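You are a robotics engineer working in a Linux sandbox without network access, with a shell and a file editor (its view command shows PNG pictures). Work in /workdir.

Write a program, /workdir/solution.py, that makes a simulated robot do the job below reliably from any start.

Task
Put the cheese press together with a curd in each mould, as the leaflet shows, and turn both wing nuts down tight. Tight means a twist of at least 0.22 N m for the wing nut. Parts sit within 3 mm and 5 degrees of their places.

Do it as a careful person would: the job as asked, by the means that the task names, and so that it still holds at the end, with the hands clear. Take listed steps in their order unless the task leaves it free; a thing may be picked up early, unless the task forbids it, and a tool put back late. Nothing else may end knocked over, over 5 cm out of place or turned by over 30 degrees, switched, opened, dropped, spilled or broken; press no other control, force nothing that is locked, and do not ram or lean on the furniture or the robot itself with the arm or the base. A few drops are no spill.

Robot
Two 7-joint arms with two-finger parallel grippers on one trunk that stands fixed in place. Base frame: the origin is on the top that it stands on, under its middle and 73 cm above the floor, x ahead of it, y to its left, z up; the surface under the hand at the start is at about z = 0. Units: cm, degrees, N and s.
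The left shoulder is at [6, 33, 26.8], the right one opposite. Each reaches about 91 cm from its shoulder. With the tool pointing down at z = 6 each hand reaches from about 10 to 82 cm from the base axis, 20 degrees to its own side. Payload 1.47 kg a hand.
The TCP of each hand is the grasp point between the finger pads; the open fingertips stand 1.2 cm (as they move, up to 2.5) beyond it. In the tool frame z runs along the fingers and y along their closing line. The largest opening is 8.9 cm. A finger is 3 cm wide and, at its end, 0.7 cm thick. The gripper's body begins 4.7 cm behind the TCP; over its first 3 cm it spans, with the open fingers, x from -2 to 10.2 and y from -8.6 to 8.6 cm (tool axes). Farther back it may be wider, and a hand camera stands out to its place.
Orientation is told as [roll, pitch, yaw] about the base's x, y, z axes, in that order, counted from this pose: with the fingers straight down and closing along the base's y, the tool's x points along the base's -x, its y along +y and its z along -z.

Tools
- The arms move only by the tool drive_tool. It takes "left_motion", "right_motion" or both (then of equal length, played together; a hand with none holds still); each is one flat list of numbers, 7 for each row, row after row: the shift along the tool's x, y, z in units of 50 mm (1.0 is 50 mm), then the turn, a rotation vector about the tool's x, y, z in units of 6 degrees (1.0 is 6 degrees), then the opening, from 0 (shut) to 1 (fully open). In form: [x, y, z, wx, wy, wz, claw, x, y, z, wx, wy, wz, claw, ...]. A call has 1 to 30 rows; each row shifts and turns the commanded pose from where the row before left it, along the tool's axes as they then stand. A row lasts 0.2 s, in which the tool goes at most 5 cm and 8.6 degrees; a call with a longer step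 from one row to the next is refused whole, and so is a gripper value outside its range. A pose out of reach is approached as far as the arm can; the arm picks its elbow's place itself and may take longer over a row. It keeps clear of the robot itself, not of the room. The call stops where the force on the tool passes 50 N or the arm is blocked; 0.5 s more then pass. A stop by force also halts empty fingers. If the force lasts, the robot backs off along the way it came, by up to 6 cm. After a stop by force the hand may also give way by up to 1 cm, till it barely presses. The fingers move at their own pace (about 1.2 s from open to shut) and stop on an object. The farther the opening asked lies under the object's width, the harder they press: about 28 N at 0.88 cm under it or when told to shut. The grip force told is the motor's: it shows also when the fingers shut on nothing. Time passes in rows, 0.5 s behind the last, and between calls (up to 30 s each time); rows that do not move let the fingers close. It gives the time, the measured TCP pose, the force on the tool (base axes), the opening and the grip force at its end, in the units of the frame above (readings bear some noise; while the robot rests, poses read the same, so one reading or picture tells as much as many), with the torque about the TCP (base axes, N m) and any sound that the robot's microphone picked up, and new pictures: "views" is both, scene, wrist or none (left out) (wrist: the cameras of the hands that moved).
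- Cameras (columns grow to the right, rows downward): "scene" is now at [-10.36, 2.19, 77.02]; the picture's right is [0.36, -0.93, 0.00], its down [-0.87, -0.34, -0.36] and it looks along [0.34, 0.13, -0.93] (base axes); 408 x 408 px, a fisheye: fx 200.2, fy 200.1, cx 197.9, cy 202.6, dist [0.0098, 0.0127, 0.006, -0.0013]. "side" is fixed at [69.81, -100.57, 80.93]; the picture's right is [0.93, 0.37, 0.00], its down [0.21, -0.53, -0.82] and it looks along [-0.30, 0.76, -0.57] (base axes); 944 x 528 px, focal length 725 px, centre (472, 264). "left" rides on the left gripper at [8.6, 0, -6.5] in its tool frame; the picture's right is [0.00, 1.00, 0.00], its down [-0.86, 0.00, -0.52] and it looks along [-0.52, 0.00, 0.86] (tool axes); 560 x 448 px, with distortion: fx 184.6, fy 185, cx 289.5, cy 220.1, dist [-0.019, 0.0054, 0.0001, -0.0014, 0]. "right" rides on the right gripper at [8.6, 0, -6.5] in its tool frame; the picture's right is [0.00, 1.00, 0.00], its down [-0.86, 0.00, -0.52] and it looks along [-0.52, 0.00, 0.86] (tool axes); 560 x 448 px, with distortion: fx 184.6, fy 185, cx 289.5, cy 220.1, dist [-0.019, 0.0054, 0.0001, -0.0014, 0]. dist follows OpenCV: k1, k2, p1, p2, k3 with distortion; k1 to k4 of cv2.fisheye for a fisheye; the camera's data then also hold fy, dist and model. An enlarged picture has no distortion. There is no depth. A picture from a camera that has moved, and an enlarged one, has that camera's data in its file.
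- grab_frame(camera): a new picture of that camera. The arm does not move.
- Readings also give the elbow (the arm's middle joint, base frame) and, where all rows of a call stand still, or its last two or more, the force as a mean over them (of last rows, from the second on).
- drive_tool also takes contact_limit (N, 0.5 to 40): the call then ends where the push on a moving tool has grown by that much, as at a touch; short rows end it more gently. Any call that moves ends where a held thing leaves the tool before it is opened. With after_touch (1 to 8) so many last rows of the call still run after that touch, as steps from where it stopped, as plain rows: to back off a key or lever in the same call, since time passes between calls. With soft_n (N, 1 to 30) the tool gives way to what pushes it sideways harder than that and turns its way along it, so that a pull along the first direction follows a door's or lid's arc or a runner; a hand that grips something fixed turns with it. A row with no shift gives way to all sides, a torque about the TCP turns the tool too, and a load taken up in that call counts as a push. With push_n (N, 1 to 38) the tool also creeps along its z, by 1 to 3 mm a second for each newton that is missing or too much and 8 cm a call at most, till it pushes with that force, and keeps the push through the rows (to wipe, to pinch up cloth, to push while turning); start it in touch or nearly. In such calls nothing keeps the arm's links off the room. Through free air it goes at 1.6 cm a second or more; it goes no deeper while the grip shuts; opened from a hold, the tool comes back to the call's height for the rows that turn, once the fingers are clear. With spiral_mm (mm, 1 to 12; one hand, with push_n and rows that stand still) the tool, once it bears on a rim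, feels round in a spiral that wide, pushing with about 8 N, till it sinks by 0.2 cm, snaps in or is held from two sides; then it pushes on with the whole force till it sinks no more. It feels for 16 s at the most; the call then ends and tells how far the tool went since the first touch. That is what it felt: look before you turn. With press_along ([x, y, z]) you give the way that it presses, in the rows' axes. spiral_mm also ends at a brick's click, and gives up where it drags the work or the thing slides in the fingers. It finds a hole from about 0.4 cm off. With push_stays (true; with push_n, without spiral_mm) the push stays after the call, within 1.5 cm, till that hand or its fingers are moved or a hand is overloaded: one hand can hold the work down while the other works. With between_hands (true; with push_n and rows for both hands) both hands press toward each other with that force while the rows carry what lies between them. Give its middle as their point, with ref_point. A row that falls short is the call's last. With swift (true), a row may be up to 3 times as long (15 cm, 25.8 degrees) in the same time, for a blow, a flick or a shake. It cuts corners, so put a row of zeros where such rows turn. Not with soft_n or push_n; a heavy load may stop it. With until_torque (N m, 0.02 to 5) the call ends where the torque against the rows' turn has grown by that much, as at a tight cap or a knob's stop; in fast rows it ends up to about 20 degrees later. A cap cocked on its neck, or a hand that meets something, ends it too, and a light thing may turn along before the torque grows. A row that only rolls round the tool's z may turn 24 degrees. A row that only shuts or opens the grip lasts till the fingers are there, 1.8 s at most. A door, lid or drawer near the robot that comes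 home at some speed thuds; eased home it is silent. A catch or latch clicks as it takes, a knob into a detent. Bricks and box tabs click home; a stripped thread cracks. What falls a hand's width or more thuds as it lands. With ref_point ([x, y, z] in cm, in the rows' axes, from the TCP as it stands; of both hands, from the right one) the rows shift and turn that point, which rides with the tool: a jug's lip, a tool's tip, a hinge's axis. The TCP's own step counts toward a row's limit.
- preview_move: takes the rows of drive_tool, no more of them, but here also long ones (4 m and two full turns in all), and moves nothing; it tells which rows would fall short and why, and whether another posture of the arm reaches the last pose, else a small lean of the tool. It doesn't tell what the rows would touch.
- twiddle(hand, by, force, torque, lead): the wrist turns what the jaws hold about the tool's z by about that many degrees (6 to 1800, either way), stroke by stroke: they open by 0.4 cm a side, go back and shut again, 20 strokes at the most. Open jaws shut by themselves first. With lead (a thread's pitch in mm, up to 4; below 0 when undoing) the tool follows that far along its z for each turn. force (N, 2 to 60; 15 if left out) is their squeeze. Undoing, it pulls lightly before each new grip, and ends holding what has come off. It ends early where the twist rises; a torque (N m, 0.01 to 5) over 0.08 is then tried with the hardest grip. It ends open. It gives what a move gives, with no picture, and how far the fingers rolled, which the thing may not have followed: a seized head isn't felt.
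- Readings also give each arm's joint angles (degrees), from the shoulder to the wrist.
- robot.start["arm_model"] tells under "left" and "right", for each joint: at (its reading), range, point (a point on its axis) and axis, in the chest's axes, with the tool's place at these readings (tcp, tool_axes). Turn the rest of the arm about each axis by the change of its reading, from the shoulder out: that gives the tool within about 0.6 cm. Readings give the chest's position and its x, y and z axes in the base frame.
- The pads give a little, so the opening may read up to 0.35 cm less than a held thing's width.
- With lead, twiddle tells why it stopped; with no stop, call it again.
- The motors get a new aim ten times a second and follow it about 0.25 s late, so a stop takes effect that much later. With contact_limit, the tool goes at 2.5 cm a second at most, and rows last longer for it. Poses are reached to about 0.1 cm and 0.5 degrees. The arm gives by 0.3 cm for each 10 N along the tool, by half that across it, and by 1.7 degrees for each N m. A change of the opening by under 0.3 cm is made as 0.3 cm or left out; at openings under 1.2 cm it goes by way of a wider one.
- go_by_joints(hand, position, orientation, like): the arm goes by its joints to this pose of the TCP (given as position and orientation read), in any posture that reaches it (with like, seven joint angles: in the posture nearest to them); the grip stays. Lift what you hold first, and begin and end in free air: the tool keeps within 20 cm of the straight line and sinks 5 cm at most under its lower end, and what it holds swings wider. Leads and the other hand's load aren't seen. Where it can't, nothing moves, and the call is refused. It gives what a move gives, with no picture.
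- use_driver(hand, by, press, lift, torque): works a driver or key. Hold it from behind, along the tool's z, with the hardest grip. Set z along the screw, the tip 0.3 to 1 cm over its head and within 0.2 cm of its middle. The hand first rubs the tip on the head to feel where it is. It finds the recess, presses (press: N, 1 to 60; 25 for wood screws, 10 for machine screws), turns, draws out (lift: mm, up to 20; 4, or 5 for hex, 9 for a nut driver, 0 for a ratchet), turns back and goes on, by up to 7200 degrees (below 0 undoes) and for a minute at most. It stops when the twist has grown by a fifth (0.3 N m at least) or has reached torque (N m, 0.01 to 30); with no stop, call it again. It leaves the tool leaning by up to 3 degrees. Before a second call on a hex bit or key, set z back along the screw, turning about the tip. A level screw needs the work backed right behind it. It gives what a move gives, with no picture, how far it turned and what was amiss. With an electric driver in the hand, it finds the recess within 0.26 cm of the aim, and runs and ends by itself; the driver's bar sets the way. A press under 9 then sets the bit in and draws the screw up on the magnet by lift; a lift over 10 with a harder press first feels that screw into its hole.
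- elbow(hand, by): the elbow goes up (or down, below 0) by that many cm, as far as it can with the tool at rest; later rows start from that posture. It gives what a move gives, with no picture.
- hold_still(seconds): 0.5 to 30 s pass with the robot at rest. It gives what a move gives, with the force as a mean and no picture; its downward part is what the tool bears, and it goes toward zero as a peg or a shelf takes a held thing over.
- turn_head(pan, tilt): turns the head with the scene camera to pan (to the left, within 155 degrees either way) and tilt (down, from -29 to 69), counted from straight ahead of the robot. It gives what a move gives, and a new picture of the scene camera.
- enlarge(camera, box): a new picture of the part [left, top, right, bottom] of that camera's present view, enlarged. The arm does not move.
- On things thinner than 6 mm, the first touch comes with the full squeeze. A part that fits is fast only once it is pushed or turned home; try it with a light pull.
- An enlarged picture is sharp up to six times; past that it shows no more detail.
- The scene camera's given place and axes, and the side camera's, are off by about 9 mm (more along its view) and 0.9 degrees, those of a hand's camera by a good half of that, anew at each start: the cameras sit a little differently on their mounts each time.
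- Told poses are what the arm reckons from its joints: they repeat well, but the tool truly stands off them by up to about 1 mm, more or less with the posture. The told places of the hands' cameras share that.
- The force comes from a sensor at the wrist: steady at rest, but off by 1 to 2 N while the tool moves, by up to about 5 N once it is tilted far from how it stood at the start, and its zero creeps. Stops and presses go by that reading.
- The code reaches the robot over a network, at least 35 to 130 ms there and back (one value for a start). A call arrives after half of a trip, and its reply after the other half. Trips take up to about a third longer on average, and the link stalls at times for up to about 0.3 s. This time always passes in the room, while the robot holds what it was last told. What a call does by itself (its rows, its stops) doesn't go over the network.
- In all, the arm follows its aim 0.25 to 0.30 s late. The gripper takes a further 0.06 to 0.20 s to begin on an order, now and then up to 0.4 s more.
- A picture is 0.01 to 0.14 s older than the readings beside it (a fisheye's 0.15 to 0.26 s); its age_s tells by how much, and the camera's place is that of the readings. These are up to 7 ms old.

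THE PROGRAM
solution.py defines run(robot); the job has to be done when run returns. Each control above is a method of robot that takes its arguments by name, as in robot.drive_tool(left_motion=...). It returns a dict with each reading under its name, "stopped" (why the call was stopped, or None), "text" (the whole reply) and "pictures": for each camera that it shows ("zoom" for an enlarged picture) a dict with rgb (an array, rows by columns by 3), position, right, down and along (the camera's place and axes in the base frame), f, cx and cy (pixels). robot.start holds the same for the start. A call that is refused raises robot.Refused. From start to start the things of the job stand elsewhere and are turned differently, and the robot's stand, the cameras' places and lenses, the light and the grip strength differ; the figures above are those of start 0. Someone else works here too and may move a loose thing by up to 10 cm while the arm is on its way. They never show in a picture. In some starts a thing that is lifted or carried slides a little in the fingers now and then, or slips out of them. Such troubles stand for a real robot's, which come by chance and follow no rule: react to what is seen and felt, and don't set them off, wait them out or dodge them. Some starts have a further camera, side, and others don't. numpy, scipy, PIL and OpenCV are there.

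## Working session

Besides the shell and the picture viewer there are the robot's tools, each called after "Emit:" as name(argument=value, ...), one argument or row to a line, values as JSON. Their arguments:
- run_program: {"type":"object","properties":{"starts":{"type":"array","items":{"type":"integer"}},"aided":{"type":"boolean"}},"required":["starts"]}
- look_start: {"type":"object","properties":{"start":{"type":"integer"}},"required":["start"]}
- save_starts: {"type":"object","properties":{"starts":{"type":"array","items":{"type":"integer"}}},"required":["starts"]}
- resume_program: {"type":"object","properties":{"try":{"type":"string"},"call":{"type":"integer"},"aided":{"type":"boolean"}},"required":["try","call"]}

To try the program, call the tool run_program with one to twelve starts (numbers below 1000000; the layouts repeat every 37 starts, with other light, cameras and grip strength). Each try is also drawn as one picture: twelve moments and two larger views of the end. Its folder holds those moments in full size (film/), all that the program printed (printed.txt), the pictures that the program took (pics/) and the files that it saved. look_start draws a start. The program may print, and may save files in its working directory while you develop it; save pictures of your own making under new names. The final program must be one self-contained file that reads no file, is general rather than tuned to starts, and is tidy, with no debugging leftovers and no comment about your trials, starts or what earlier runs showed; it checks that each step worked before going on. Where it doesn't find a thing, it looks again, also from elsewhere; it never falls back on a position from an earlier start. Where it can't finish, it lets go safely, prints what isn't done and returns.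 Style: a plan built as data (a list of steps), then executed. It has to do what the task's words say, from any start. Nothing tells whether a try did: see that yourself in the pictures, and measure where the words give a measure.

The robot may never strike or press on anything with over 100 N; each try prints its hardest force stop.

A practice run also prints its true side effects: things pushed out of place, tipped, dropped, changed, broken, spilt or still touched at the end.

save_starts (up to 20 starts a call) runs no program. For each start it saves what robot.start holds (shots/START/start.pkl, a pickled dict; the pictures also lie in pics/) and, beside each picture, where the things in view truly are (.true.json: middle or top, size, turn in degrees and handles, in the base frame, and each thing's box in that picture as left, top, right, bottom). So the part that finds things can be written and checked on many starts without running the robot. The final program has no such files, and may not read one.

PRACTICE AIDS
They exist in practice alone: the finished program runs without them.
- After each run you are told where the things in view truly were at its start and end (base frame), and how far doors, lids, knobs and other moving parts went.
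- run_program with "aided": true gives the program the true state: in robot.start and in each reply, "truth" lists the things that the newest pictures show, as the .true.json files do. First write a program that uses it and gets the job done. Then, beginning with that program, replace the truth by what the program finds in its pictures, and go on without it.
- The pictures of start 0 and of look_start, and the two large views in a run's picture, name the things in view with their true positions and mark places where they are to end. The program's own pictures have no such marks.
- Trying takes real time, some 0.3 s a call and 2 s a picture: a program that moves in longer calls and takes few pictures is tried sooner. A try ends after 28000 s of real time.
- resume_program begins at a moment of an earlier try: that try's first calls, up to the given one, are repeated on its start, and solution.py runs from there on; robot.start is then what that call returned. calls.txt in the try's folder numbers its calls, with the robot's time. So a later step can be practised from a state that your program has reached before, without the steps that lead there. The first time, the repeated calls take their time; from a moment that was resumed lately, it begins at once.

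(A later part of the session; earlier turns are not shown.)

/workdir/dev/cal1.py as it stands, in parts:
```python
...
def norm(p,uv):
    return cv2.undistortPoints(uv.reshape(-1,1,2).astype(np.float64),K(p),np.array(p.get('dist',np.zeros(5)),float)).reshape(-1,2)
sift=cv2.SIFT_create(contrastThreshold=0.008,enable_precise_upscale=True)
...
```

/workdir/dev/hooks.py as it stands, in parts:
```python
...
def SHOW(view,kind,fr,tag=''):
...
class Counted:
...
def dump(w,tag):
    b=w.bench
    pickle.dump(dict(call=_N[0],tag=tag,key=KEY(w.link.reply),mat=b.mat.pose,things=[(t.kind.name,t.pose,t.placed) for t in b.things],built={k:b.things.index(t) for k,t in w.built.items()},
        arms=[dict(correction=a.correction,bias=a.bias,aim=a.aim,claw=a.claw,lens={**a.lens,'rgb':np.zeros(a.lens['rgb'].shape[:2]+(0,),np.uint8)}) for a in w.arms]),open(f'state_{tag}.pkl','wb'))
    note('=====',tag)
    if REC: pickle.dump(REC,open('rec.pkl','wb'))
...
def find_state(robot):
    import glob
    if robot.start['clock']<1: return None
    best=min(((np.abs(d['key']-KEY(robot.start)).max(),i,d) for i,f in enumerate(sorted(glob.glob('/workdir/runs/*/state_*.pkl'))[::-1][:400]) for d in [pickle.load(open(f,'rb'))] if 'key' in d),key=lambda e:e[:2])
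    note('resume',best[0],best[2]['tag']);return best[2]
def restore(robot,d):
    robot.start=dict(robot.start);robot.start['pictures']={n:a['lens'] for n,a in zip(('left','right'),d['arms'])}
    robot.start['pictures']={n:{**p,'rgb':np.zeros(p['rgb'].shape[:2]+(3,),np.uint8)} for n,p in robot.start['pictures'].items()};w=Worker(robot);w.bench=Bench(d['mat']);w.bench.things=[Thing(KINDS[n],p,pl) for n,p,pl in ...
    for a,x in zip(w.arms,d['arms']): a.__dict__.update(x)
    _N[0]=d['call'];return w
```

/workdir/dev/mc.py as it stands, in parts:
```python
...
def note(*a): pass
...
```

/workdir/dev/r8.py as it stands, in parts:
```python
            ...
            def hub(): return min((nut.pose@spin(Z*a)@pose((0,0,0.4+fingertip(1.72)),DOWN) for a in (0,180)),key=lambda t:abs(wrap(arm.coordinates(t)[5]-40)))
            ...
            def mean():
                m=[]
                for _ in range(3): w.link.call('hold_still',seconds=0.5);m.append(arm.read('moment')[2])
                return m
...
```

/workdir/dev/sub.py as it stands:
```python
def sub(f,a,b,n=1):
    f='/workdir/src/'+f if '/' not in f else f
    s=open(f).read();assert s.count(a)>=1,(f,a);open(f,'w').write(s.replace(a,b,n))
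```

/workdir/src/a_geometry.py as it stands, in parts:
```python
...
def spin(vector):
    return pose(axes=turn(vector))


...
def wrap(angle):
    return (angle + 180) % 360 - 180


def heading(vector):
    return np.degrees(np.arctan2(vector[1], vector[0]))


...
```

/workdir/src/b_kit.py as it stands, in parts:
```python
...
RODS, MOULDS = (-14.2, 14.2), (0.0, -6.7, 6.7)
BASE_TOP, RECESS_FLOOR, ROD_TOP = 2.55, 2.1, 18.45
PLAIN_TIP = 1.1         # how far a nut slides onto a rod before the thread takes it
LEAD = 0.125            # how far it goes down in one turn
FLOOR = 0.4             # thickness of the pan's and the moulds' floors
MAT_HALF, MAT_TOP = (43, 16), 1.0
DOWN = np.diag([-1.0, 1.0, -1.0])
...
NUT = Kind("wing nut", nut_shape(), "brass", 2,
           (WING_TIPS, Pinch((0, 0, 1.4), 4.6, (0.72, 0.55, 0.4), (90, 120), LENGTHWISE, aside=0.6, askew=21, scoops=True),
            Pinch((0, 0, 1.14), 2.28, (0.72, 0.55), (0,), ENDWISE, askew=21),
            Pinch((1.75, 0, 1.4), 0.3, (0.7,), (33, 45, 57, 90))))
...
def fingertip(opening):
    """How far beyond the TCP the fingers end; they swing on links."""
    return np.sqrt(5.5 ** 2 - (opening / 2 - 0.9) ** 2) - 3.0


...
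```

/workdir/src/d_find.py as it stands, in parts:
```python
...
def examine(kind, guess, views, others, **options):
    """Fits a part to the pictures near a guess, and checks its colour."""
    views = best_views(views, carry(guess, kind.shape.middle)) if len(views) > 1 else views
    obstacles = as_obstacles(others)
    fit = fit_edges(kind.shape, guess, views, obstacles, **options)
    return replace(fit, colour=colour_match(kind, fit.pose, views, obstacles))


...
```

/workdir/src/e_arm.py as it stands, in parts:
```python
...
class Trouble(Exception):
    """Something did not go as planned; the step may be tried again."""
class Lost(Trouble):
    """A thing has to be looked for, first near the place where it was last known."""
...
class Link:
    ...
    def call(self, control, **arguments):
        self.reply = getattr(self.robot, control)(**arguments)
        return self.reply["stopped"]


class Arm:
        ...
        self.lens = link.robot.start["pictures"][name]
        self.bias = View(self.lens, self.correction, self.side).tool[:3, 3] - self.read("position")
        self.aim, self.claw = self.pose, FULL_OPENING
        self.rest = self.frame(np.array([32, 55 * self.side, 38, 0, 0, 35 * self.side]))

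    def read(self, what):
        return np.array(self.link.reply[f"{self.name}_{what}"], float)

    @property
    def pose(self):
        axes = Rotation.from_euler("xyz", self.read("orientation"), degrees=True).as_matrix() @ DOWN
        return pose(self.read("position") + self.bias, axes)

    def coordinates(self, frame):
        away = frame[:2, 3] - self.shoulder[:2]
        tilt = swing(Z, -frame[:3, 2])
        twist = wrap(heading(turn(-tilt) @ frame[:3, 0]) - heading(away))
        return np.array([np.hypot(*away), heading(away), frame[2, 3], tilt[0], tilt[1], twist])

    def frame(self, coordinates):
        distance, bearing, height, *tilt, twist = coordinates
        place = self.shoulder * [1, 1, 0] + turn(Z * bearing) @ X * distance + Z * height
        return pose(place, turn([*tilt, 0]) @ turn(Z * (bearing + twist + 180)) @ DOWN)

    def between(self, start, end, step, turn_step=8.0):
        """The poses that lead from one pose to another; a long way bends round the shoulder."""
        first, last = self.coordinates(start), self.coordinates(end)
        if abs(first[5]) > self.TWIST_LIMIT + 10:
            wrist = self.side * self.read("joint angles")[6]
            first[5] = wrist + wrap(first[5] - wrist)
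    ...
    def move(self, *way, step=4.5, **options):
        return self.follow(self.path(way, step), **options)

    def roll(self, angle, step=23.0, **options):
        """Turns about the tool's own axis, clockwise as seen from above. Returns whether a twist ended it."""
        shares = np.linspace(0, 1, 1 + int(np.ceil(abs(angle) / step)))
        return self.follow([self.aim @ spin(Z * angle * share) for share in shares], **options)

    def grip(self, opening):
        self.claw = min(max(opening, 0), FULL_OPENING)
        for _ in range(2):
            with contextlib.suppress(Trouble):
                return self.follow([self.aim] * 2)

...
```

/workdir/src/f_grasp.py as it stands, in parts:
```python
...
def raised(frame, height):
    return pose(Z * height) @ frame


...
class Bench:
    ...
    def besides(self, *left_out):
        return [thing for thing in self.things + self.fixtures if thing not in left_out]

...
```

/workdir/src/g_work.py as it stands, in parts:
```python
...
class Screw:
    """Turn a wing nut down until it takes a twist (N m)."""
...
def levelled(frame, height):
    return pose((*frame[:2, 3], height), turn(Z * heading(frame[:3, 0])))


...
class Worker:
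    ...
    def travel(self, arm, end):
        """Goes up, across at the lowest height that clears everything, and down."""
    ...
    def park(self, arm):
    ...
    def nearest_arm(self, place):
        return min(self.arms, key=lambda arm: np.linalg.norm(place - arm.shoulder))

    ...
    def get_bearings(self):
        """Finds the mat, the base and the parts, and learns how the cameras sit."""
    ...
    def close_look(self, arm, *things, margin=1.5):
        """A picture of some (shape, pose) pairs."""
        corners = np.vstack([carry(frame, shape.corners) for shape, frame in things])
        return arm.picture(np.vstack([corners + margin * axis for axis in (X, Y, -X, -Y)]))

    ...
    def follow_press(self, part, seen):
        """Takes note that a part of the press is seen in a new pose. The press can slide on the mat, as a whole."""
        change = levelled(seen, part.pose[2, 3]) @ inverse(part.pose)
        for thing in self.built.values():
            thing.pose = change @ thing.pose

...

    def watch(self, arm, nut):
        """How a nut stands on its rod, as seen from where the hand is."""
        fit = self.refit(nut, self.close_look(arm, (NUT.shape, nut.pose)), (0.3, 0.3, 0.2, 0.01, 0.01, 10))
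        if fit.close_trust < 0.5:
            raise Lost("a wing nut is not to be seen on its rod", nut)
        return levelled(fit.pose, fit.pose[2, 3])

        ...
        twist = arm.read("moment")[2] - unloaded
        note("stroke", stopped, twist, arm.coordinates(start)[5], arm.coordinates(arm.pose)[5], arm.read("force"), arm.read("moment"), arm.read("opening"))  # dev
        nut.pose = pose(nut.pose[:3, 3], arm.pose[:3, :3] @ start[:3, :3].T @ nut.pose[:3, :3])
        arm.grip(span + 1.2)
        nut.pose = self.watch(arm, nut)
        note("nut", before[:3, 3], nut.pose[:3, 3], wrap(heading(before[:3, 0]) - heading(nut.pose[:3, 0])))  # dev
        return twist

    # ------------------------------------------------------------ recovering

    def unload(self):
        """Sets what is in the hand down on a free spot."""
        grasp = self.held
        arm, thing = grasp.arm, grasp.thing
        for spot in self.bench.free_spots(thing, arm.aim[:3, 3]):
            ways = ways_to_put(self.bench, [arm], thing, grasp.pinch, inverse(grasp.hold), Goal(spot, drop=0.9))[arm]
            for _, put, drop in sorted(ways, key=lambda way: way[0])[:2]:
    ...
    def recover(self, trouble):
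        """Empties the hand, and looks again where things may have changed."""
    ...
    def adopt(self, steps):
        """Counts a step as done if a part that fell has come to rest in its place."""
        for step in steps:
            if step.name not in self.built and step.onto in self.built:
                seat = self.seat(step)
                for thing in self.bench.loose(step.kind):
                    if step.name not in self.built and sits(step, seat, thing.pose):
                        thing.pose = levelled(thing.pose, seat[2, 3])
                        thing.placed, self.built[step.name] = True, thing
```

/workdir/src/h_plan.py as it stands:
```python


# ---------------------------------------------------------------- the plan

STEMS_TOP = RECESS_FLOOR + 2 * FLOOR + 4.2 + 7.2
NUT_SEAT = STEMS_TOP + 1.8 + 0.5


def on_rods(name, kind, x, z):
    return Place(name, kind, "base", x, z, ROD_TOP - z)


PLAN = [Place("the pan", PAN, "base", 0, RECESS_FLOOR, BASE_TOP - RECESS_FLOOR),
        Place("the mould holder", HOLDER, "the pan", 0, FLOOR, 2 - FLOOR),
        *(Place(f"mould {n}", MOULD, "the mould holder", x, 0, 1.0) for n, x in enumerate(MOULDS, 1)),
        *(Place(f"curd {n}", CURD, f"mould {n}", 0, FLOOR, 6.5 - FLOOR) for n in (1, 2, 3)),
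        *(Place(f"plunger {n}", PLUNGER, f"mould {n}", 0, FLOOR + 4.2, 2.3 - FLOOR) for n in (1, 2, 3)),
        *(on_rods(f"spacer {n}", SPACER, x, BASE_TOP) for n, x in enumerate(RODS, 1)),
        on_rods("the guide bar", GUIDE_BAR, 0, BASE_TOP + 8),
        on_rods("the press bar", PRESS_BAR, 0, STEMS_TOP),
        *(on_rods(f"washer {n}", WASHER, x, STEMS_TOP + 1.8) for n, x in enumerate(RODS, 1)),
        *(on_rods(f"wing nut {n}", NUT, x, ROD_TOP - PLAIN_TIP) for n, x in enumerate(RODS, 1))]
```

```bash
cd /workdir && cat dev/hooks.py dev/r7.py dev/r8.py dev/build.sh dev/sub.py dev/sm.sh dev/lg.sh dev/mc.py
```

```text
# ---- dev hooks
import pickle, time, traceback, os
np.set_printoptions(precision=2,suppress=True,linewidth=250)
_F=None;_T0=time.time();_W=None;_N=[0]
def note(*a):
    global _F
    if _F is None:_F=open('out.txt','w')
    c=_W.link.reply['clock'] if _W else 0
    print(f'{c:6.1f} #{_N[0]}',*[f'{x:.2f}' if isinstance(x,(float,np.floating)) else x for x in a],file=_F,flush=True)
def DEBUG(kind,rated,g): note('  detect',kind.name,' '.join(f'({f.trust:.2f} m{m:.2f} n{f.count} {f.pose[:3,3].round().astype(int)} {lean(f.pose):.0f})' for f,(_,m) in list(zip(rated,g))[:4]))
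REC=[];_S={};DELTA=False
def SHOW(view,kind,fr,tag=''):
    mid=carry(fr,kind.shape.middle);ax=turn(Z*heading(view.tool[:3,0]));T=_TRUTH.get('now',[])
    if T:
        arm=_W.arms[view.side<0];REC.append(dict(call=_N[0],kind=kind.name,tag=tag,pose=fr,mid=mid,tool=view.tool,aim=arm.aim,side=view.side,truth=[{k:t[k] for k in('name','centre','yaw','tilt')} for t in T],corr=arm.correction))
    im=_S.get(id(view))
    if im is None or im[0] is not view: _S.clear();im=_S[id(view)]=(view,view.rgb[...,::-1].copy(),_N[0])
    sh=kind.shape;P=carry(fr,sh.outline(carry(inverse(fr),view.eye)));ok=view.open_to(P,[(sh,fr,-.03)])
    for u in view.project(P[ok])[0]: cv2.circle(im[1],tuple(np.round(u*16).astype(int).tolist()),14,(255,0,255),-1,cv2.LINE_AA,4)
    cv2.imwrite(f'ov_{im[2]:04d}.jpg',im[1])
_TRUTH={}
def truth_of(w,thing):
    T=[t for t in _TRUTH.get('now',[]) if np.linalg.norm(np.array(t['centre'])-thing.middle)<1.5 and t['name'].split()[-1][:4] in thing.kind.name+' round']
    note('  truth',thing.middle,[(t['name'],t['centre'],t['foot_top_z'],t['tilt'],t['yaw']) for t in T])
class Counted:
    def __init__(s,r): s._r=r;s.start=r.start;s.Refused=r.Refused
    def __getattr__(s,k):
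        f=getattr(s._r,k)
        def g(**kw):
            _N[0]+=1;r=f(**kw)
            if k=='enlarge' and _W and DELTA:
                a=[a for a in _W.arms if a.name==kw['camera']][0];note('  delta',differences(np.array([pose(a.aim[:3,3]),pose(a.pose[:3,3])]))[0,:3],turn_vector(a.pose[:3,:3]@a.aim[:3,:3].T))
            if r.get('truth'): _TRUTH['now']=r['truth']['things'] if isinstance(r['truth'],dict) else r['truth']
            if k=='preview_move' and 'fall short' in r['text']: note('  preview',r['text'][:150].replace('\n',' '))
            elif k not in('preview_move','enlarge') and r.get('stopped'): note('  stop',r['stopped'][:70])
            return r
        return g
KINDS={k.name:k for k in(BASE,*PARTS)}
def dump(w,tag):
    b=w.bench
    pickle.dump(dict(call=_N[0],tag=tag,key=KEY(w.link.reply),mat=b.mat.pose,things=[(t.kind.name,t.pose,t.placed) for t in b.things],built={k:b.things.index(t) for k,t in w.built.items()},
        arms=[dict(correction=a.correction,bias=a.bias,aim=a.aim,claw=a.claw,lens={**a.lens,'rgb':np.zeros(a.lens['rgb'].shape[:2]+(0,),np.uint8)}) for a in w.arms]),open(f'state_{tag}.pkl','wb'))
    note('=====',tag)
    if REC: pickle.dump(REC,open('rec.pkl','wb'))
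def KEY(r): return np.r_[r['left_joint angles'],r['right_joint angles'],r['left_position'],r['right_position'],r['clock']/10]
def find_state(robot):
    import glob
    if robot.start['clock']<1: return None
    best=min(((np.abs(d['key']-KEY(robot.start)).max(),i,d) for i,f in enumerate(sorted(glob.glob('/workdir/runs/*/state_*.pkl'))[::-1][:400]) for d in [pickle.load(open(f,'rb'))] if 'key' in d),key=lambda e:e[:2])
    note('resume',best[0],best[2]['tag']);return best[2]
def restore(robot,d):
    robot.start=dict(robot.start);robot.start['pictures']={n:a['lens'] for n,a in zip(('left','right'),d['arms'])}
    robot.start['pictures']={n:{**p,'rgb':np.zeros(p['rgb'].shape[:2]+(3,),np.uint8)} for n,p in robot.start['pictures'].items()};w=Worker(robot);w.bench=Bench(d['mat']);w.bench.things=[Thing(KINDS[n],p,pl) for n,p,pl in d['things']];w.built={k:w.bench.things[i] for k,i in d['built'].items()}
    for a,x in zip(w.arms,d['arms']): a.__dict__.update(x)
    _N[0]=d['call'];return w
def run(robot):
    global _W
    robot=Counted(robot);d=find_state(robot)
    _W=w=restore(robot,d) if d else Worker(robot)
    try:
        if not d: w.get_bearings();dump(w,'00')
        bad=0
        while bad<8:
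            w.adopt(PLAN)
            todo=[(i,s) for i,s in enumerate(PLAN,1) if s.name not in w.built]
            if not todo: break
            i,s=todo[0]
            try:
                w.place(s);dump(w,f'{i:02d}')
            except Trouble as t:
                bad+=1;note('TROUBLE',t);dump(w,f't{bad}');w.recover(t)
        for n in (1,2):
            nut=w.built[f'wing nut {n}'];arm=w.nearest_arm(nut.middle);arm.claw=5.8
            w.travel(arm,raised(w.wing_grip(arm,nut),3));nut.pose=w.watch(arm,nut);arm.move(w.wing_grip(arm,nut),step=1)
            for k in range(14):
                w.stroke(arm,nut,0.1,20)
                if nut.pose[2,3]<17.75: break
            arm.move(raised(arm.aim,5),step=2);dump(w,f's{n}')
    except Exception: note(traceback.format_exc()[-700:])
    note('real',time.time()-_T0)
def rd(arm,tag):
    t=arm.link.reply['text']
    note(tag,round(arm.pose[2,3],2),round(arm.coordinates(arm.pose)[5],1),'F',arm.read('force'),'M',arm.link.reply[arm.name+'_moment'],arm.read('opening'),[l for l in t.split('\n') if 'sound' in l or 'hear' in l],arm.link.reply['stopped'] and 'STOP')
def run(robot):
    global _W
    robot=Counted(robot);d=find_state(robot)
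    _W=w=restore(robot,d) if d else Worker(robot)
    try:
        if not d:
            w.get_bearings();dump(w,'00');bad=0
            while bad<8:
                w.adopt(PLAN)
                todo=[(i,s) for i,s in enumerate(PLAN,1) if s.name not in w.built]
                if not todo: break
                i,s=todo[0]
                try:
                    w.place(s);dump(w,f'{i:02d}')
                except Trouble as t:
                    bad+=1;note('TROUBLE',t);dump(w,f't{bad}');w.recover(t)
            return
        for n in (2,1):
            nut=w.built[f'wing nut {n}'];arm=w.nearest_arm(nut.middle);arm.claw=5.8
            def hub(): return min((nut.pose@spin(Z*a)@pose((0,0,0.4+fingertip(1.72)),DOWN) for a in (0,180)),key=lambda t:abs(wrap(arm.coordinates(t)[5]-40)))
            w.travel(arm,raised(hub(),3));nut.pose=w.watch(arm,nut);arm.move(hub(),step=1)
            def look(tag):
                f=w.refit(nut,w.close_look(arm,(NUT.shape,nut.pose)),(0.2,0.2,0.1,0.01,0.01,10));nut.pose=levelled(f.pose,f.pose[2,3])
                note('   ',tag,nut.pose[:3,3],'nut',heading(nut.pose[:3,0]),'rel',wrap(2*(heading(nut.pose[:3,0])-heading(arm.pose[:3,0])))/2,f.support)
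            def go(angle,step,**o):
                a0=arm.pose;st=arm.roll(angle,step,**o);nut.pose=pose(nut.pose[:3,3],arm.pose[:3,:3]@a0[:3,:3].T@nut.pose[:3,:3]);return st
            def mean():
                m=[]
                for _ in range(3): w.link.call('hold_still',seconds=0.5);m.append(arm.read('moment')[2])
                return m
            for k in range(8):
                arm.roll(arm.coordinates(arm.aim)[5]-arm.coordinates(hub())[5]);look('back');arm.move(hub(),step=1);rd(arm,'open');m0=arm.read('moment')[2]
                arm.grip(0);rd(arm,'shut')
                st=go(arm.coordinates(arm.aim)[5]+90,8,until_torque=0.1);rd(arm,'stroke');look('end')
                if st and arm.coordinates(arm.aim)[5]>-20: break
                arm.grip(5.8)
            for k in range(14):
                go(8,8);m=mean();rd(arm,'turn');note('   ',m);look('t')
                if np.mean(m)-m0>0.36: break
            arm.grip(5.8);rd(arm,'open');look('free')
            arm.move(raised(arm.aim,5),step=2);dump(w,f'u{n}')
    except Exception: note(traceback.format_exc()[-700:])
    note('real',time.time()-_T0)
cd /workdir; cat src/[a-h]_*.py dev/hooks.py "$@" > solution.py; python3 -m pyflakes solution.py 2>/dev/null | head
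def sub(f,a,b,n=1):
    f='/workdir/src/'+f if '/' not in f else f
    s=open(f).read();assert s.count(a)>=1,(f,a);open(f,'w').write(s.replace(a,b,n))
# sm.sh RUNPREFIX : troubles, spirals and the end of each start
for d in /workdir/runs/$1_start*; do echo "--- $(basename $d) last: $(grep -a '===== [0-9s]' $d/out.txt | tail -n 1 | sed 's/  */ /g')"; grep -a "TROUBLE\|spiral \|Error\|real \|RESULT" $d/out.txt | sed 's/  */ /g; s/; the commanded.*//; s/stopped in row .* (.* hand): //; s/it sank and.*/sank/; s/TROUBLE/T/' | cut -c1-${2:-130} | uniq -f2; done
# lg.sh run [from-tag] : the log, short
grep -v "  detect\| things \|  stop stopped in row.*changed" /workdir/runs/$1/out.txt | sed -n "/${2:-.}/,\$p" | sed 's/  */ /g' | cut -c1-${3:-190}
exec(open('/workdir/dev/offs.py').read())
def note(*a): pass
rng=np.random.default_rng(int(sys.argv[2]) if len(sys.argv)>2 else 0)
CL={'mould':(3,[(90,0),(180,0)]),'curd':(7,[(90,0)]),'plunger':(10,[(106.5,0)]),'spacer':(12,[(90,0)]),'washer':(16,[(0,0),(90,0)]),'guide bar':(13,[(90,0)]),'press bar':(14,[(90,0)]),'wing nut':(18,[(90,18),(122,0),(180,0)]),'mould holder':(1,[(90,0),(180,0)]),'pan':(0,[(180,0)])}
for name in sys.argv[1].split(','):
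  i,poses=CL[name];step=PLAN[i]
  for tilt,roll in poses:
    res=[];t0=time.time()
    for k in range(10):
        run=['025_start2','025_start15','025_start1'][k%3]
        w=load_state(f'/workdir/runs/{run}/state_{i:02d}.pkl');b=w.bench;th=b.loose(step.kind)[0]
        b.things=[t for t in b.things if t is th or t.kind is not th.kind or t.placed]
        while 1:
            p=b.mat.pose[:3,3]+[rng.uniform(-21,15),rng.uniform(-47,47),0]
            f=pose(p,turn(Z*rng.uniform(0,360))@turn(X*tilt)@turn(Z*roll))@pose(-th.kind.shape.middle)
            C=carry(f,th.kind.shape.corners);fl=floor_under(b.mat,C)
            if fl.min()!=fl.max(): continue
            f=raised(f,fl[0]-C[:,2].min())
            if b.gap(carry(f,np.r_[th.kind.shape.corners,th.kind.shape.probes[0]]),0,b.besides(th))>0.3: break
        th.pose=f;m0=th.middle-b.mat.pose[:3,3];log=''
        def shift(thing,goal):
            g=w.choose([thing],goal)
            if g:
                sp=goal.pose@g.put;thing.pose=sp if lean(sp)>45 else levelled(sp,MAT_TOP)
                if thing.kind is NUT and 45<lean(sp): thing.pose=on_its_side(NUT,pose((*thing.middle[:2],1)),heading(sp[:3,2]),18)
            return g is not None
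        w.shift=shift;seat=w.seat(step)
        try:
            for n in range(5):
                if w.choose([th],Goal(seat,step.entry+HOVER,step.kind.drop,3 if step.kind is NUT else 62)): log=str(n);break
                w.rearrange([th],seat)
            else: log='LOOP'
        except Trouble as t: log=f'FAIL{n}({m0[0]:.0f},{m0[1]:.0f};{heading(f[:3,2]):.0f};gap{b.gap(carry(f,th.kind.shape.corners),0,b.besides(th)):.1f})'
        res.append(log)
    print(name,tilt,roll,' '.join(res),round(time.time()-t0),flush=True)
```

```bash
cd /workdir && cp -r src src_bak5 && cat > /tmp/ed.py <<'EOF'
exec(open('dev/sub.py').read())
s=open('src/g_work.py').read()
a=s.index('    def watch(self, arm, nut):');b=s.index('    # ------------------------------------------------------------ recovering')
s=s[:a]+'''    def at_hub(self, arm, nut, twist=None):
        """The tool pose for gripping a nut's hub: with the wrist at some twist, or else with the pads along the wings."""
        height = MAT_TOP + NUT_SEAT + 0.55 + fingertip(HUB)
        place = arm.coordinates(pose((*nut.pose[:2, 3], height), DOWN))
        place[5] = (heading(nut.pose[:3, 0]) - place[1] + 60) % 180 - 60 if twist is None else twist
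        return arm.frame(place)

    def watch(self, arm, nut):
        """Measures how a nut stands on its rod from two opposite sides, so that the camera's errors cancel."""
        views = []
        for twist in (-90, 90):
            arm.roll(arm.twist - twist)
            views.append(self.close_look(arm, (NUT.shape, nut.pose)))
        fit = max((examine(NUT, nut.pose @ spin(Z * angle), views, self.bench.besides(nut),
                           play=(0.3, 0.3, 0.2, 0.01, 0.01, 15)) for angle in range(0, 180, 15)),
                  key=lambda fit: fit.close_trust)
        note("watch", fit.pose[:3, 3], wrap(2 * (heading(fit.pose[:3, 0]) - heading(nut.pose[:3, 0]))) / 2, fit.support, fit.colour, fit.count)  # dev
        SHOW(views[1], NUT, fit.pose, "rod")  # dev
        if fit.close_trust < 0.45:
            arm.move(raised(arm.aim, 5), step=2)
            raise Lost("a wing nut is not to be seen on its rod", nut)
        nut.pose = levelled(fit.pose, fit.pose[2, 3])

    def stroke(self, arm, nut, wanted):
        """Turns a nut for about half a turn, or until it takes the wanted twist. Returns the twist that it took.

        The fingers hold the hub. Once that slips, the wings bear on the edges of the pads.
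        """
        arm.move(self.at_hub(arm, nut), step=1)
        unloaded, start, felt = arm.steady_moment(), arm.pose, 0.0
        arm.grip(0)
        note("hub", arm.twist, arm.read("opening"), arm.read("force"), unloaded)  # dev
        if abs(arm.read("opening") - HUB) < 0.5:
            arm.move(raised(arm.aim, -0.1))
            resists = arm.roll(arm.twist + 90, 12, until_torque=0.11)
            note("rolled", resists, arm.twist, arm.read("force"), arm.read("moment"))  # dev
            while resists and felt < wanted and arm.twist > -90:
                arm.roll(8)
                felt = arm.steady_moment() - unloaded
                note("  felt", felt, arm.twist, arm.read("force"), arm.read("opening"))  # dev
            nut.pose = pose(nut.pose[:3, 3], arm.pose[:3, :3] @ start[:3, :3].T @ nut.pose[:3, :3])
        arm.grip(ROUND_THE_WINGS)
        return felt

    def screw(self, step):
        nut = self.built[step.nut]
        arm = self.nearest_arm(nut.middle)
        arm.claw = ROUND_THE_WINGS
        self.travel(arm, raised(self.at_hub(arm, nut, -90), 3.5))
        self.watch(arm, nut)
        for _ in range(20):
            felt = self.stroke(arm, nut, step.twist)
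            self.watch(arm, nut)
            if felt >= step.twist:
                break
        arm.move(raised(arm.aim, 6), step=2)
        if felt < step.twist:
            raise Trouble(f"{step.nut} does not get tight")
        if nut.pose[2, 3] > MAT_TOP + NUT_SEAT + 0.45:
            raise Trouble(f"{step.nut} binds before it is down on its washer")
        print(f"{step.name}: {felt:.2f} N m")
        self.built[step.name] = nut

'''+s[b:]
s=s.replace('''        for thing in self.built.values():
            thing.pose = change @ thing.pose''','''        for thing in set(self.built.values()):
            thing.pose = change @ thing.pose''')
s=s.replace('''            if step.name not in self.built and step.onto in self.built:''','''            if isinstance(step, Place) and step.name not in self.built and step.onto in self.built:''')
open('src/g_work.py','w').write(s)
sub('e_arm.py','''    def coordinates(self, frame):''','''    @property
    def twist(self):
        return self.coordinates(self.aim)[5]

    def steady_moment(self):
        """The torque on the tool about the vertical, as a mean of some readings at rest."""
        readings = []
        for _ in range(3):
            self.link.call("hold_still", seconds=0.5)
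            readings.append(self.read("moment")[2])
        note("    moments", readings)  # dev
        return np.mean(readings)

    def coordinates(self, frame):''')
sub('b_kit.py','''LEAD = 0.125            # how far it goes down in one turn
''','''HUB = 1.72              # the diameter of a nut's hub
ROUND_THE_WINGS = 5.8   # the opening at which the fingers pass round a nut
''')
sub('b_kit.py','''MAT_HALF, MAT_TOP''','''STEMS_TOP = RECESS_FLOOR + 2 * FLOOR + 4.2 + 7.2
NUT_SEAT = STEMS_TOP + 1.8 + 0.5
MAT_HALF, MAT_TOP''')
sub('h_plan.py','''STEMS_TOP = RECESS_FLOOR + 2 * FLOOR + 4.2 + 7.2
NUT_SEAT = STEMS_TOP + 1.8 + 0.5
''','''SNUG, TIGHT = 0.1, 0.32      # N m; tight is 0.22 with a margin for the sensor's error
''')
sub('h_plan.py','''ROD_TOP - PLAIN_TIP) for n, x in enumerate(RODS, 1))]''','''ROD_TOP - PLAIN_TIP) for n, x in enumerate(RODS, 1)),
        *(Screw(f"wing nut {n} snug", f"wing nut {n}", SNUG) for n in (1, 2)),
        *(Screw(f"wing nut {n} tight", f"wing nut {n}", TIGHT) for n in (2, 1)),
        Screw("wing nut 2 still tight", "wing nut 2", TIGHT - 0.03)]''')
EOF
python3 /tmp/ed.py && cat > dev/r9.py <<'EOF'
def run(robot):
    global _W
    robot=Counted(robot);d=find_state(robot)
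    _W=w=restore(robot,d) if d else Worker(robot)
    try:
        if not d: w.get_bearings();dump(w,'00')
        bad=0;trouble=None
        while bad<10:
            try:
                if trouble: w.recover(trouble)
                trouble=None
                w.adopt(PLAN)
                todo=[(i,s) for i,s in enumerate(PLAN,1) if s.name not in w.built]
                if not todo: note('RESULT done',bad);break
                i,s=todo[0]
                (w.place if isinstance(s,Place) else w.screw)(s);dump(w,f'{i:02d}')
            except Trouble as t:
                bad+=1;trouble=t;note('TROUBLE',t);dump(w,f't{bad}')
        if d and EXTRA: w.screw(Screw('extra','wing nut 2',0.6))
        for a in w.arms: w.park(a)
    except Exception: note(traceback.format_exc()[-700:])
    note('real',time.time()-_T0)
EXTRA=True
EOF
bash dev/build.sh dev/r9.py; grep -n "WING_TIPS" src/*.py
```

```text
src/b_kit.py:123:WING_TIPS = Pinch((0, 0, 1.4), 4.6, (0.9, 0.6), (0, 135), LENGTHWISE)
src/b_kit.py:125:           (WING_TIPS, Pinch((0, 0, 1.4), 4.6, (0.72, 0.55, 0.4), (90, 120), LENGTHWISE, aside=0.6, askew=21, scoops=True),
```

Emit:
resume_program(
  try="025_start2",
  call=740,
  aided=true,
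)

```text
start 2: the program ran to its end; ended at 1590 s after 449 calls; force stops 0; side effects: none; picture: runs/028_start2/film.png
truly, at the start (base frame, cm): blue whey pan middle [26.0, 34.5, 2.0], turned -90.0 degrees; mould holder middle [38.8, 34.5, 2.7], turned -90.0 degrees; cheese mould middle [21.4, -17.9, 4.3], turned -46.0 degrees; curd round middle [31.3, -17.9, 3.1], turned 8.0 degrees; wooden plunger middle [42.8, -25.3, 4.6], turned -5.0 degrees; cheese mould middle [24.5, -26.5, 4.3], turned -90.0 degrees; curd round middle [33.5, -24.6, 3.1], turned -102.0 degrees; wooden plunger middle [49.8, -25.4, 4.6], turned -164.0 degrees; cheese mould middle [24.5, -35.0, 4.3], turned -90.0 degrees; curd round middle [33.2, -35.0, 3.1], turned -90.0 degrees; wooden plunger middle [41.5, -35.0, 4.6], turned -90.0 degrees; pale guide bar middle [17.3, 5.0, 0.7], turned -92.0 degrees; dark press bar middle [47.5, 4.0, 1.9], turned -90.0 degrees; red spacer middle [48.0, 31.0, 5.0], turned -90.0 degrees; thick washer middle [48.0, 43.0, 2.1], turned -90.0 degrees; red spacer middle [48.0, 25.5, 5.0], turned -90.0 degrees
truly, at the end (base frame, cm): blue whey pan middle [35.5, 3.8, 4.1], turned -91.0 degrees; mould holder middle [35.5, 3.9, 5.2], turned -90.0 degrees; cheese mould middle [35.5, 4.0, 6.7], turned -50.0 degrees; curd round middle [35.5, 10.5, 6.0], turned 31.0 degrees; wooden plunger middle [35.6, 4.0, 11.6], turned -2.0 degrees; cheese mould middle [35.6, -2.8, 6.7], turned -88.0 degrees; wooden plunger middle [35.7, 10.5, 11.7], turned -165.0 degrees; cheese mould middle [35.6, 10.5, 6.7], turned -80.0 degrees; wooden plunger middle [35.6, -2.6, 11.6], turned -91.0 degrees; pale guide bar middle [35.7, 3.9, 12.3], turned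 -90.0 degrees; dark press bar middle [35.7, 3.9, 16.1], turned -91.0 degrees; red spacer middle [35.5, -10.3, 7.6], turned -91.0 degrees; thick washer middle [35.8, 18.2, 17.4], turned -87.0 degrees; red spacer middle [35.7, 18.1, 7.6], turned -70.0 degrees; thick washer middle [35.4, -10.2, 17.2], turned -82.0 degrees; wing nut middle [35.5, -10.3, 18.6], turned -101.0 degrees
wing nut 1 snug: 0.10 N m
wing nut 2 snug: 0.10 N m
wing nut 2 tight: 0.34 N m
wing nut 1 tight: 0.37 N m
wing nut 2 still tight: 0.31 N m
extra: 0.92 N m
```

```bash
cd /workdir && grep -v "moments\|stop stop" runs/028_start2/out.txt | sed 's/  */ /g' | cut -c1-120 | head -150; grep moments runs/028_start2/out.txt | head -12 | sed 's/np.float64//g'
```

```text
 0.0 #0 resume 0.03 s2
1073.0 #747 watch [ 35.61 -10.4 17.57] -0.16 0.92 0.99 152
1082.1 #752 hub 0.07 1.79 [-1.7 2.2 0. ] 0.00
1085.1 #754 rolled False -90.00 [-2.3 2.7 2.5] [0.09 0.05 0.04]
1089.4 #758 watch [ 35.61 -10.4 17.57] -0.28 0.83 0.99 106
1096.1 #763 hub 89.49 1.79 [1. 1.1 0. ] 0.00
1100.5 #765 rolled False -90.00 [0. 3.3 0.2] [0. 0.07 0.04]
1104.1 #769 watch [ 35.6 -10.41 17.53] 0.43 0.87 0.99 107
1110.6 #774 hub 90.41 1.79 [0.1 1. 0.2] 0.01
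1116.4 #776 rolled False -90.00 [-1.9 3.6 2.4] [0.07 0.06 0.05]
1120.7 #780 watch [ 35.61 -10.39 17.45] 0.49 0.82 0.99 105
1127.1 #785 hub 90.59 1.79 [-1.3 -0.7 0.1] -0.01
1132.2 #787 rolled True -26.93 [0. 0.7 0.4] [-0.04 0.03 -0.08]
1136.2 #791 felt 0.07 -34.93 [0. 0.3 0. ] 1.79
1140.2 #795 felt 0.04 -42.93 [-0.1 0.4 0.2] 1.79
1144.1 #799 felt 0.06 -50.93 [0.1 0.3 0.1] 1.79
1148.1 #803 felt 0.08 -58.93 [0.2 0.3 0.1] 1.79
1152.0 #807 felt 0.01 -66.93 [ 1.3 -0.2 0. ] 1.75
1156.0 #811 felt -0.04 -74.93 [-1. 1.4 0.1] 1.71
1160.0 #815 felt 0.03 -82.93 [2.2 2.1 0. ] 1.67
1164.0 #819 felt 0.08 -90.93 [-0.3 0. 0.3] 1.67
1168.8 #824 watch [ 35.61 -10.4 17.42] 21.52 0.83 0.99 123
1175.7 #829 hub 111.32 1.79 [0.5 1. 0.2] 0.00
1177.4 #831 rolled True 109.86 [0.6 0.1 0.6] [-0.05 0.01 0.01]
1181.3 #835 felt -0.05 101.86 [0.4 0.2 0.1] 1.71
1185.3 #839 felt 0.06 93.86 [0.1 0.1 0.2] 1.67
1189.2 #843 felt 0.07 85.86 [0. 0.1 0. ] 1.67
1193.2 #847 felt 0.07 77.86 [0.4 0.3 0. ] 1.67
1197.1 #851 felt 0.08 69.86 [ 0.2 0.1 -0.1] 1.67
1201.1 #855 felt 0.08 61.86 [ 0.1 0. -0.1] 1.67
1205.0 #859 felt 0.09 53.86 [0.2 0. 0.2] 1.67
1209.0 #863 felt 0.09 45.86 [0.2 0. 0.2] 1.67
1212.9 #867 felt 0.09 37.86 [0. 0.1 0.2] 1.67
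1216.9 #871 felt 0.09 29.86 [0.2 0.1 0.1] 1.67
1220.8 #875 felt 0.10 21.86 [2.4 1.2 0.2] 1.67
1226.1 #880 watch [ 35.61 -10.42 17.38] 22.02 0.87 0.99 141
1228.4 #881 ===== 20
1243.0 #888 watch [35.78 18.2 17.67] 2.28 0.64 0.93 163
1252.0 #893 hub 2.45 1.79 [-1.1 -1.4 0.1] 0.00
1253.6 #895 rolled True 0.31 [0.4 0.1 0.1] [-0.03 -0.06 -0.13]
1257.6 #899 felt -0.01 -7.69 [-0.4 1.4 -0.3] 1.75
1261.5 #903 felt 0.03 -15.69 [0.3 0.9 0. ] 1.67
1265.5 #907 felt 0.08 -23.69 [0.2 0.7 0.1] 1.67
1269.4 #911 felt 0.06 -31.69 [0.4 0.8 0.3] 1.67
1273.4 #915 felt 0.08 -39.69 [0.1 0.6 0.1] 1.67
1277.3 #919 felt 0.08 -47.69 [-0.3 0.5 -0.1] 1.67
1281.3 #923 felt 0.10 -55.69 [-0.3 0.7 0.3] 1.67
1286.0 #928 watch [35.85 18.1 17.64] 26.78 0.58 0.93 158
1288.4 #929 ===== 21
1296.1 #934 watch [35.82 18.21 17.55] -2.61 0.60 0.95 157
1305.7 #939 hub -30.94 1.79 [-0.7 0.4 -0.2] 0.01
1307.3 #941 rolled True -32.46 [0. 0.2 0.4] [-0.05 -0.05 -0.15]
1311.3 #945 felt -0.03 -40.46 [0.6 2.4 0.1] 1.75
1315.2 #949 felt 0.05 -48.46 [0.6 0.4 0.3] 1.67
1319.2 #953 felt 0.08 -56.46 [0.7 0.5 0.3] 1.67
1323.1 #957 felt 0.10 -64.46 [3.1 2. 0.2] 1.67
1327.1 #961 felt 0.11 -72.46 [ 5. -0.4 0.2] 1.67
1331.1 #965 felt 0.10 -80.46 [ 4.5 -0.8 0.2] 1.67
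1335.0 #969 felt 0.13 -88.46 [ 4.5 -0.8 0.1] 1.67
1339.0 #973 felt 0.12 -96.46 [ 4.6 -0.5 -0.2] 1.67
1343.9 #978 watch [35.81 18.14 17.61] 27.13 0.61 0.91 133
1350.7 #983 hub 111.01 1.79 [-0.3 0.6 0.1] 0.00
1352.3 #985 rolled True 110.48 [ 0.1 -0.1 0.5] [-0.11 0.01 -0.1 ]
1356.3 #989 felt 0.05 102.48 [-0.2 -0.3 0. ] 1.79
1360.2 #993 felt -0.00 94.48 [0. 0.3 0.3] 1.75
1364.2 #997 felt -0.04 86.48 [1.1 1.4 0.6] 1.67
1368.1 #1001 felt 0.11 78.48 [-0.6 0.1 -0.2] 1.67
1372.0 #1005 felt 0.13 70.48 [ 0.1 0.6 -0.1] 1.67
1376.0 #1009 felt 0.11 62.48 [ 0.1 0.5 -0.1] 1.67
1380.0 #1013 felt 0.13 54.48 [-0.3 0.3 0.3] 1.67
1383.9 #1017 felt 0.16 46.48 [-0.4 0.8 0.3] 1.67
1387.9 #1021 felt 0.15 38.48 [-1.1 1.3 0.3] 1.67
1391.8 #1025 felt 0.16 30.48 [-0.4 0.7 0.2] 1.67
1395.8 #1029 felt 0.14 22.48 [-0.3 0.4 0.4] 1.67
1399.7 #1033 felt 0.18 14.48 [0. 0.3 0.3] 1.67
1403.8 #1037 felt 0.18 6.48 [-0.1 0.3 -0.2] 1.67
1408.6 #1041 felt 0.18 -1.52 [ 0.1 0.7 -2.7] 1.67
1412.5 #1045 felt 0.20 -9.52 [ 0.4 0.2 -3.5] 1.67
1416.5 #1049 felt 0.22 -17.52 [ 0.6 0.1 -3.5] 1.67
1420.4 #1053 felt 0.24 -25.52 [ 1.1 -2.3 -4.2] 1.67
1424.4 #1057 felt 0.26 -33.52 [ 0.3 0.1 -3.3] 1.67
1428.3 #1061 felt 0.26 -41.52 [ 1.1 0.3 -3.6] 1.67
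1432.3 #1065 felt 0.32 -49.52 [ 0.4 0.4 -2.9] 1.67
1436.2 #1069 felt 0.30 -57.52 [ 0.3 0.6 -3.2] 1.67
1440.2 #1073 felt 0.31 -65.52 [ 0.2 0.2 -2.8] 1.67
1444.2 #1077 felt 0.34 -73.52 [ 0.8 -0.1 -3.2] 1.67
1449.6 #1082 watch [35.64 18.12 17.71] 22.59 0.66 0.95 143
1452.0 #1083 ===== 22
1462.8 #1091 watch [ 35.56 -10.39 17.35] 0.13 0.82 0.99 134
1470.5 #1096 hub 44.22 1.79 [2.9 1.2 0.1] 0.00
1472.2 #1098 rolled True 42.16 [ 0.2 -1.1 0.8] [-0.01 0.04 -0.09]
1476.1 #1102 felt -0.09 34.16 [0.6 0.5 0. ] 1.75
1480.3 #1106 felt -0.11 26.16 [ 0.9 -3. 0.8] 1.71
1484.2 #1110 felt 0.37 18.16 [-0.5 -0.7 0.2] 1.67
1489.5 #1115 watch [ 35.51 -10.41 17.38] 23.05 0.87 0.99 142
1491.8 #1116 ===== 23
1508.0 #1124 watch [35.81 18.37 17.36] 1.63 0.62 0.96 147
1518.2 #1129 hub -49.12 1.79 [-4.1 0.1 1.4] 0.00
1519.9 #1131 rolled True -50.39 [-0.2 0.7 -0.1] [-0.18 -0.01 -0.11]
1523.8 #1135 felt -0.01 -58.39 [0.7 0.9 0.3] 1.75
1527.8 #1139 felt -0.08 -66.39 [2.1 1.7 0.2] 1.71
1531.7 #1143 felt 0.31 -74.39 [3.3 1.2 0.2] 1.71
1536.2 #1148 watch [35.68 18.25 17.58] 20.76 0.68 0.95 141
1538.6 #1149 ===== 24
1538.6 #1149 RESULT done 0
1546.4 #1154 watch [35.83 18.42 17.34] 1.88 0.65 0.95 142
1556.5 #1159 hub -50.87 1.79 [-1.3 0.2 0.3] 0.01
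1558.2 #1161 rolled True -52.91 [-1.4 0.6 0.9] [-0.12 -0.02 -0.15]
1562.2 #1165 felt -0.05 -60.91 [1.7 2. 0.2] 1.75
1566.2 #1169 felt -0.10 -68.91 [2. 1.1 0.5] 1.71
1570.1 #1173 felt 0.33 -76.91 [-0.4 0.4 0.3] 1.71
1574.1 #1177 felt 0.41 -84.91 [ 0.4 -2.2 0.4] 1.75
1578.2 #1181 felt 0.92 -92.91 [ 0.3 -3.4 -0.1] 1.86
1583.5 #1186 watch [35.86 18.58 17.25] 28.60 0.59 0.91 126
1589.7 #1189 real 2110.22
1080.3 #751     moments [(0.0), (0.0), (0.0)]
1094.3 #762     moments [(0.0), (0.0), (0.0)]
1109.0 #773     moments [(0.01), (0.01), (0.0)]
1125.5 #784     moments [(-0.01), (-0.01), (-0.01)]
1136.2 #791     moments [(0.07), (0.06), (0.05)]
1140.2 #795     moments [(0.03), (0.03), (0.02)]
1144.1 #799     moments [(0.07), (0.05), (0.04)]
1148.1 #803     moments [(0.08), (0.06), (0.06)]
1152.0 #807     moments [(0.01), (0.0), (-0.01)]
1156.0 #811     moments [(-0.04), (-0.05), (-0.05)]
1160.0 #815     moments [(0.03), (0.02), (0.01)]
1164.0 #819     moments [(0.08), (0.07), (0.06)]
```

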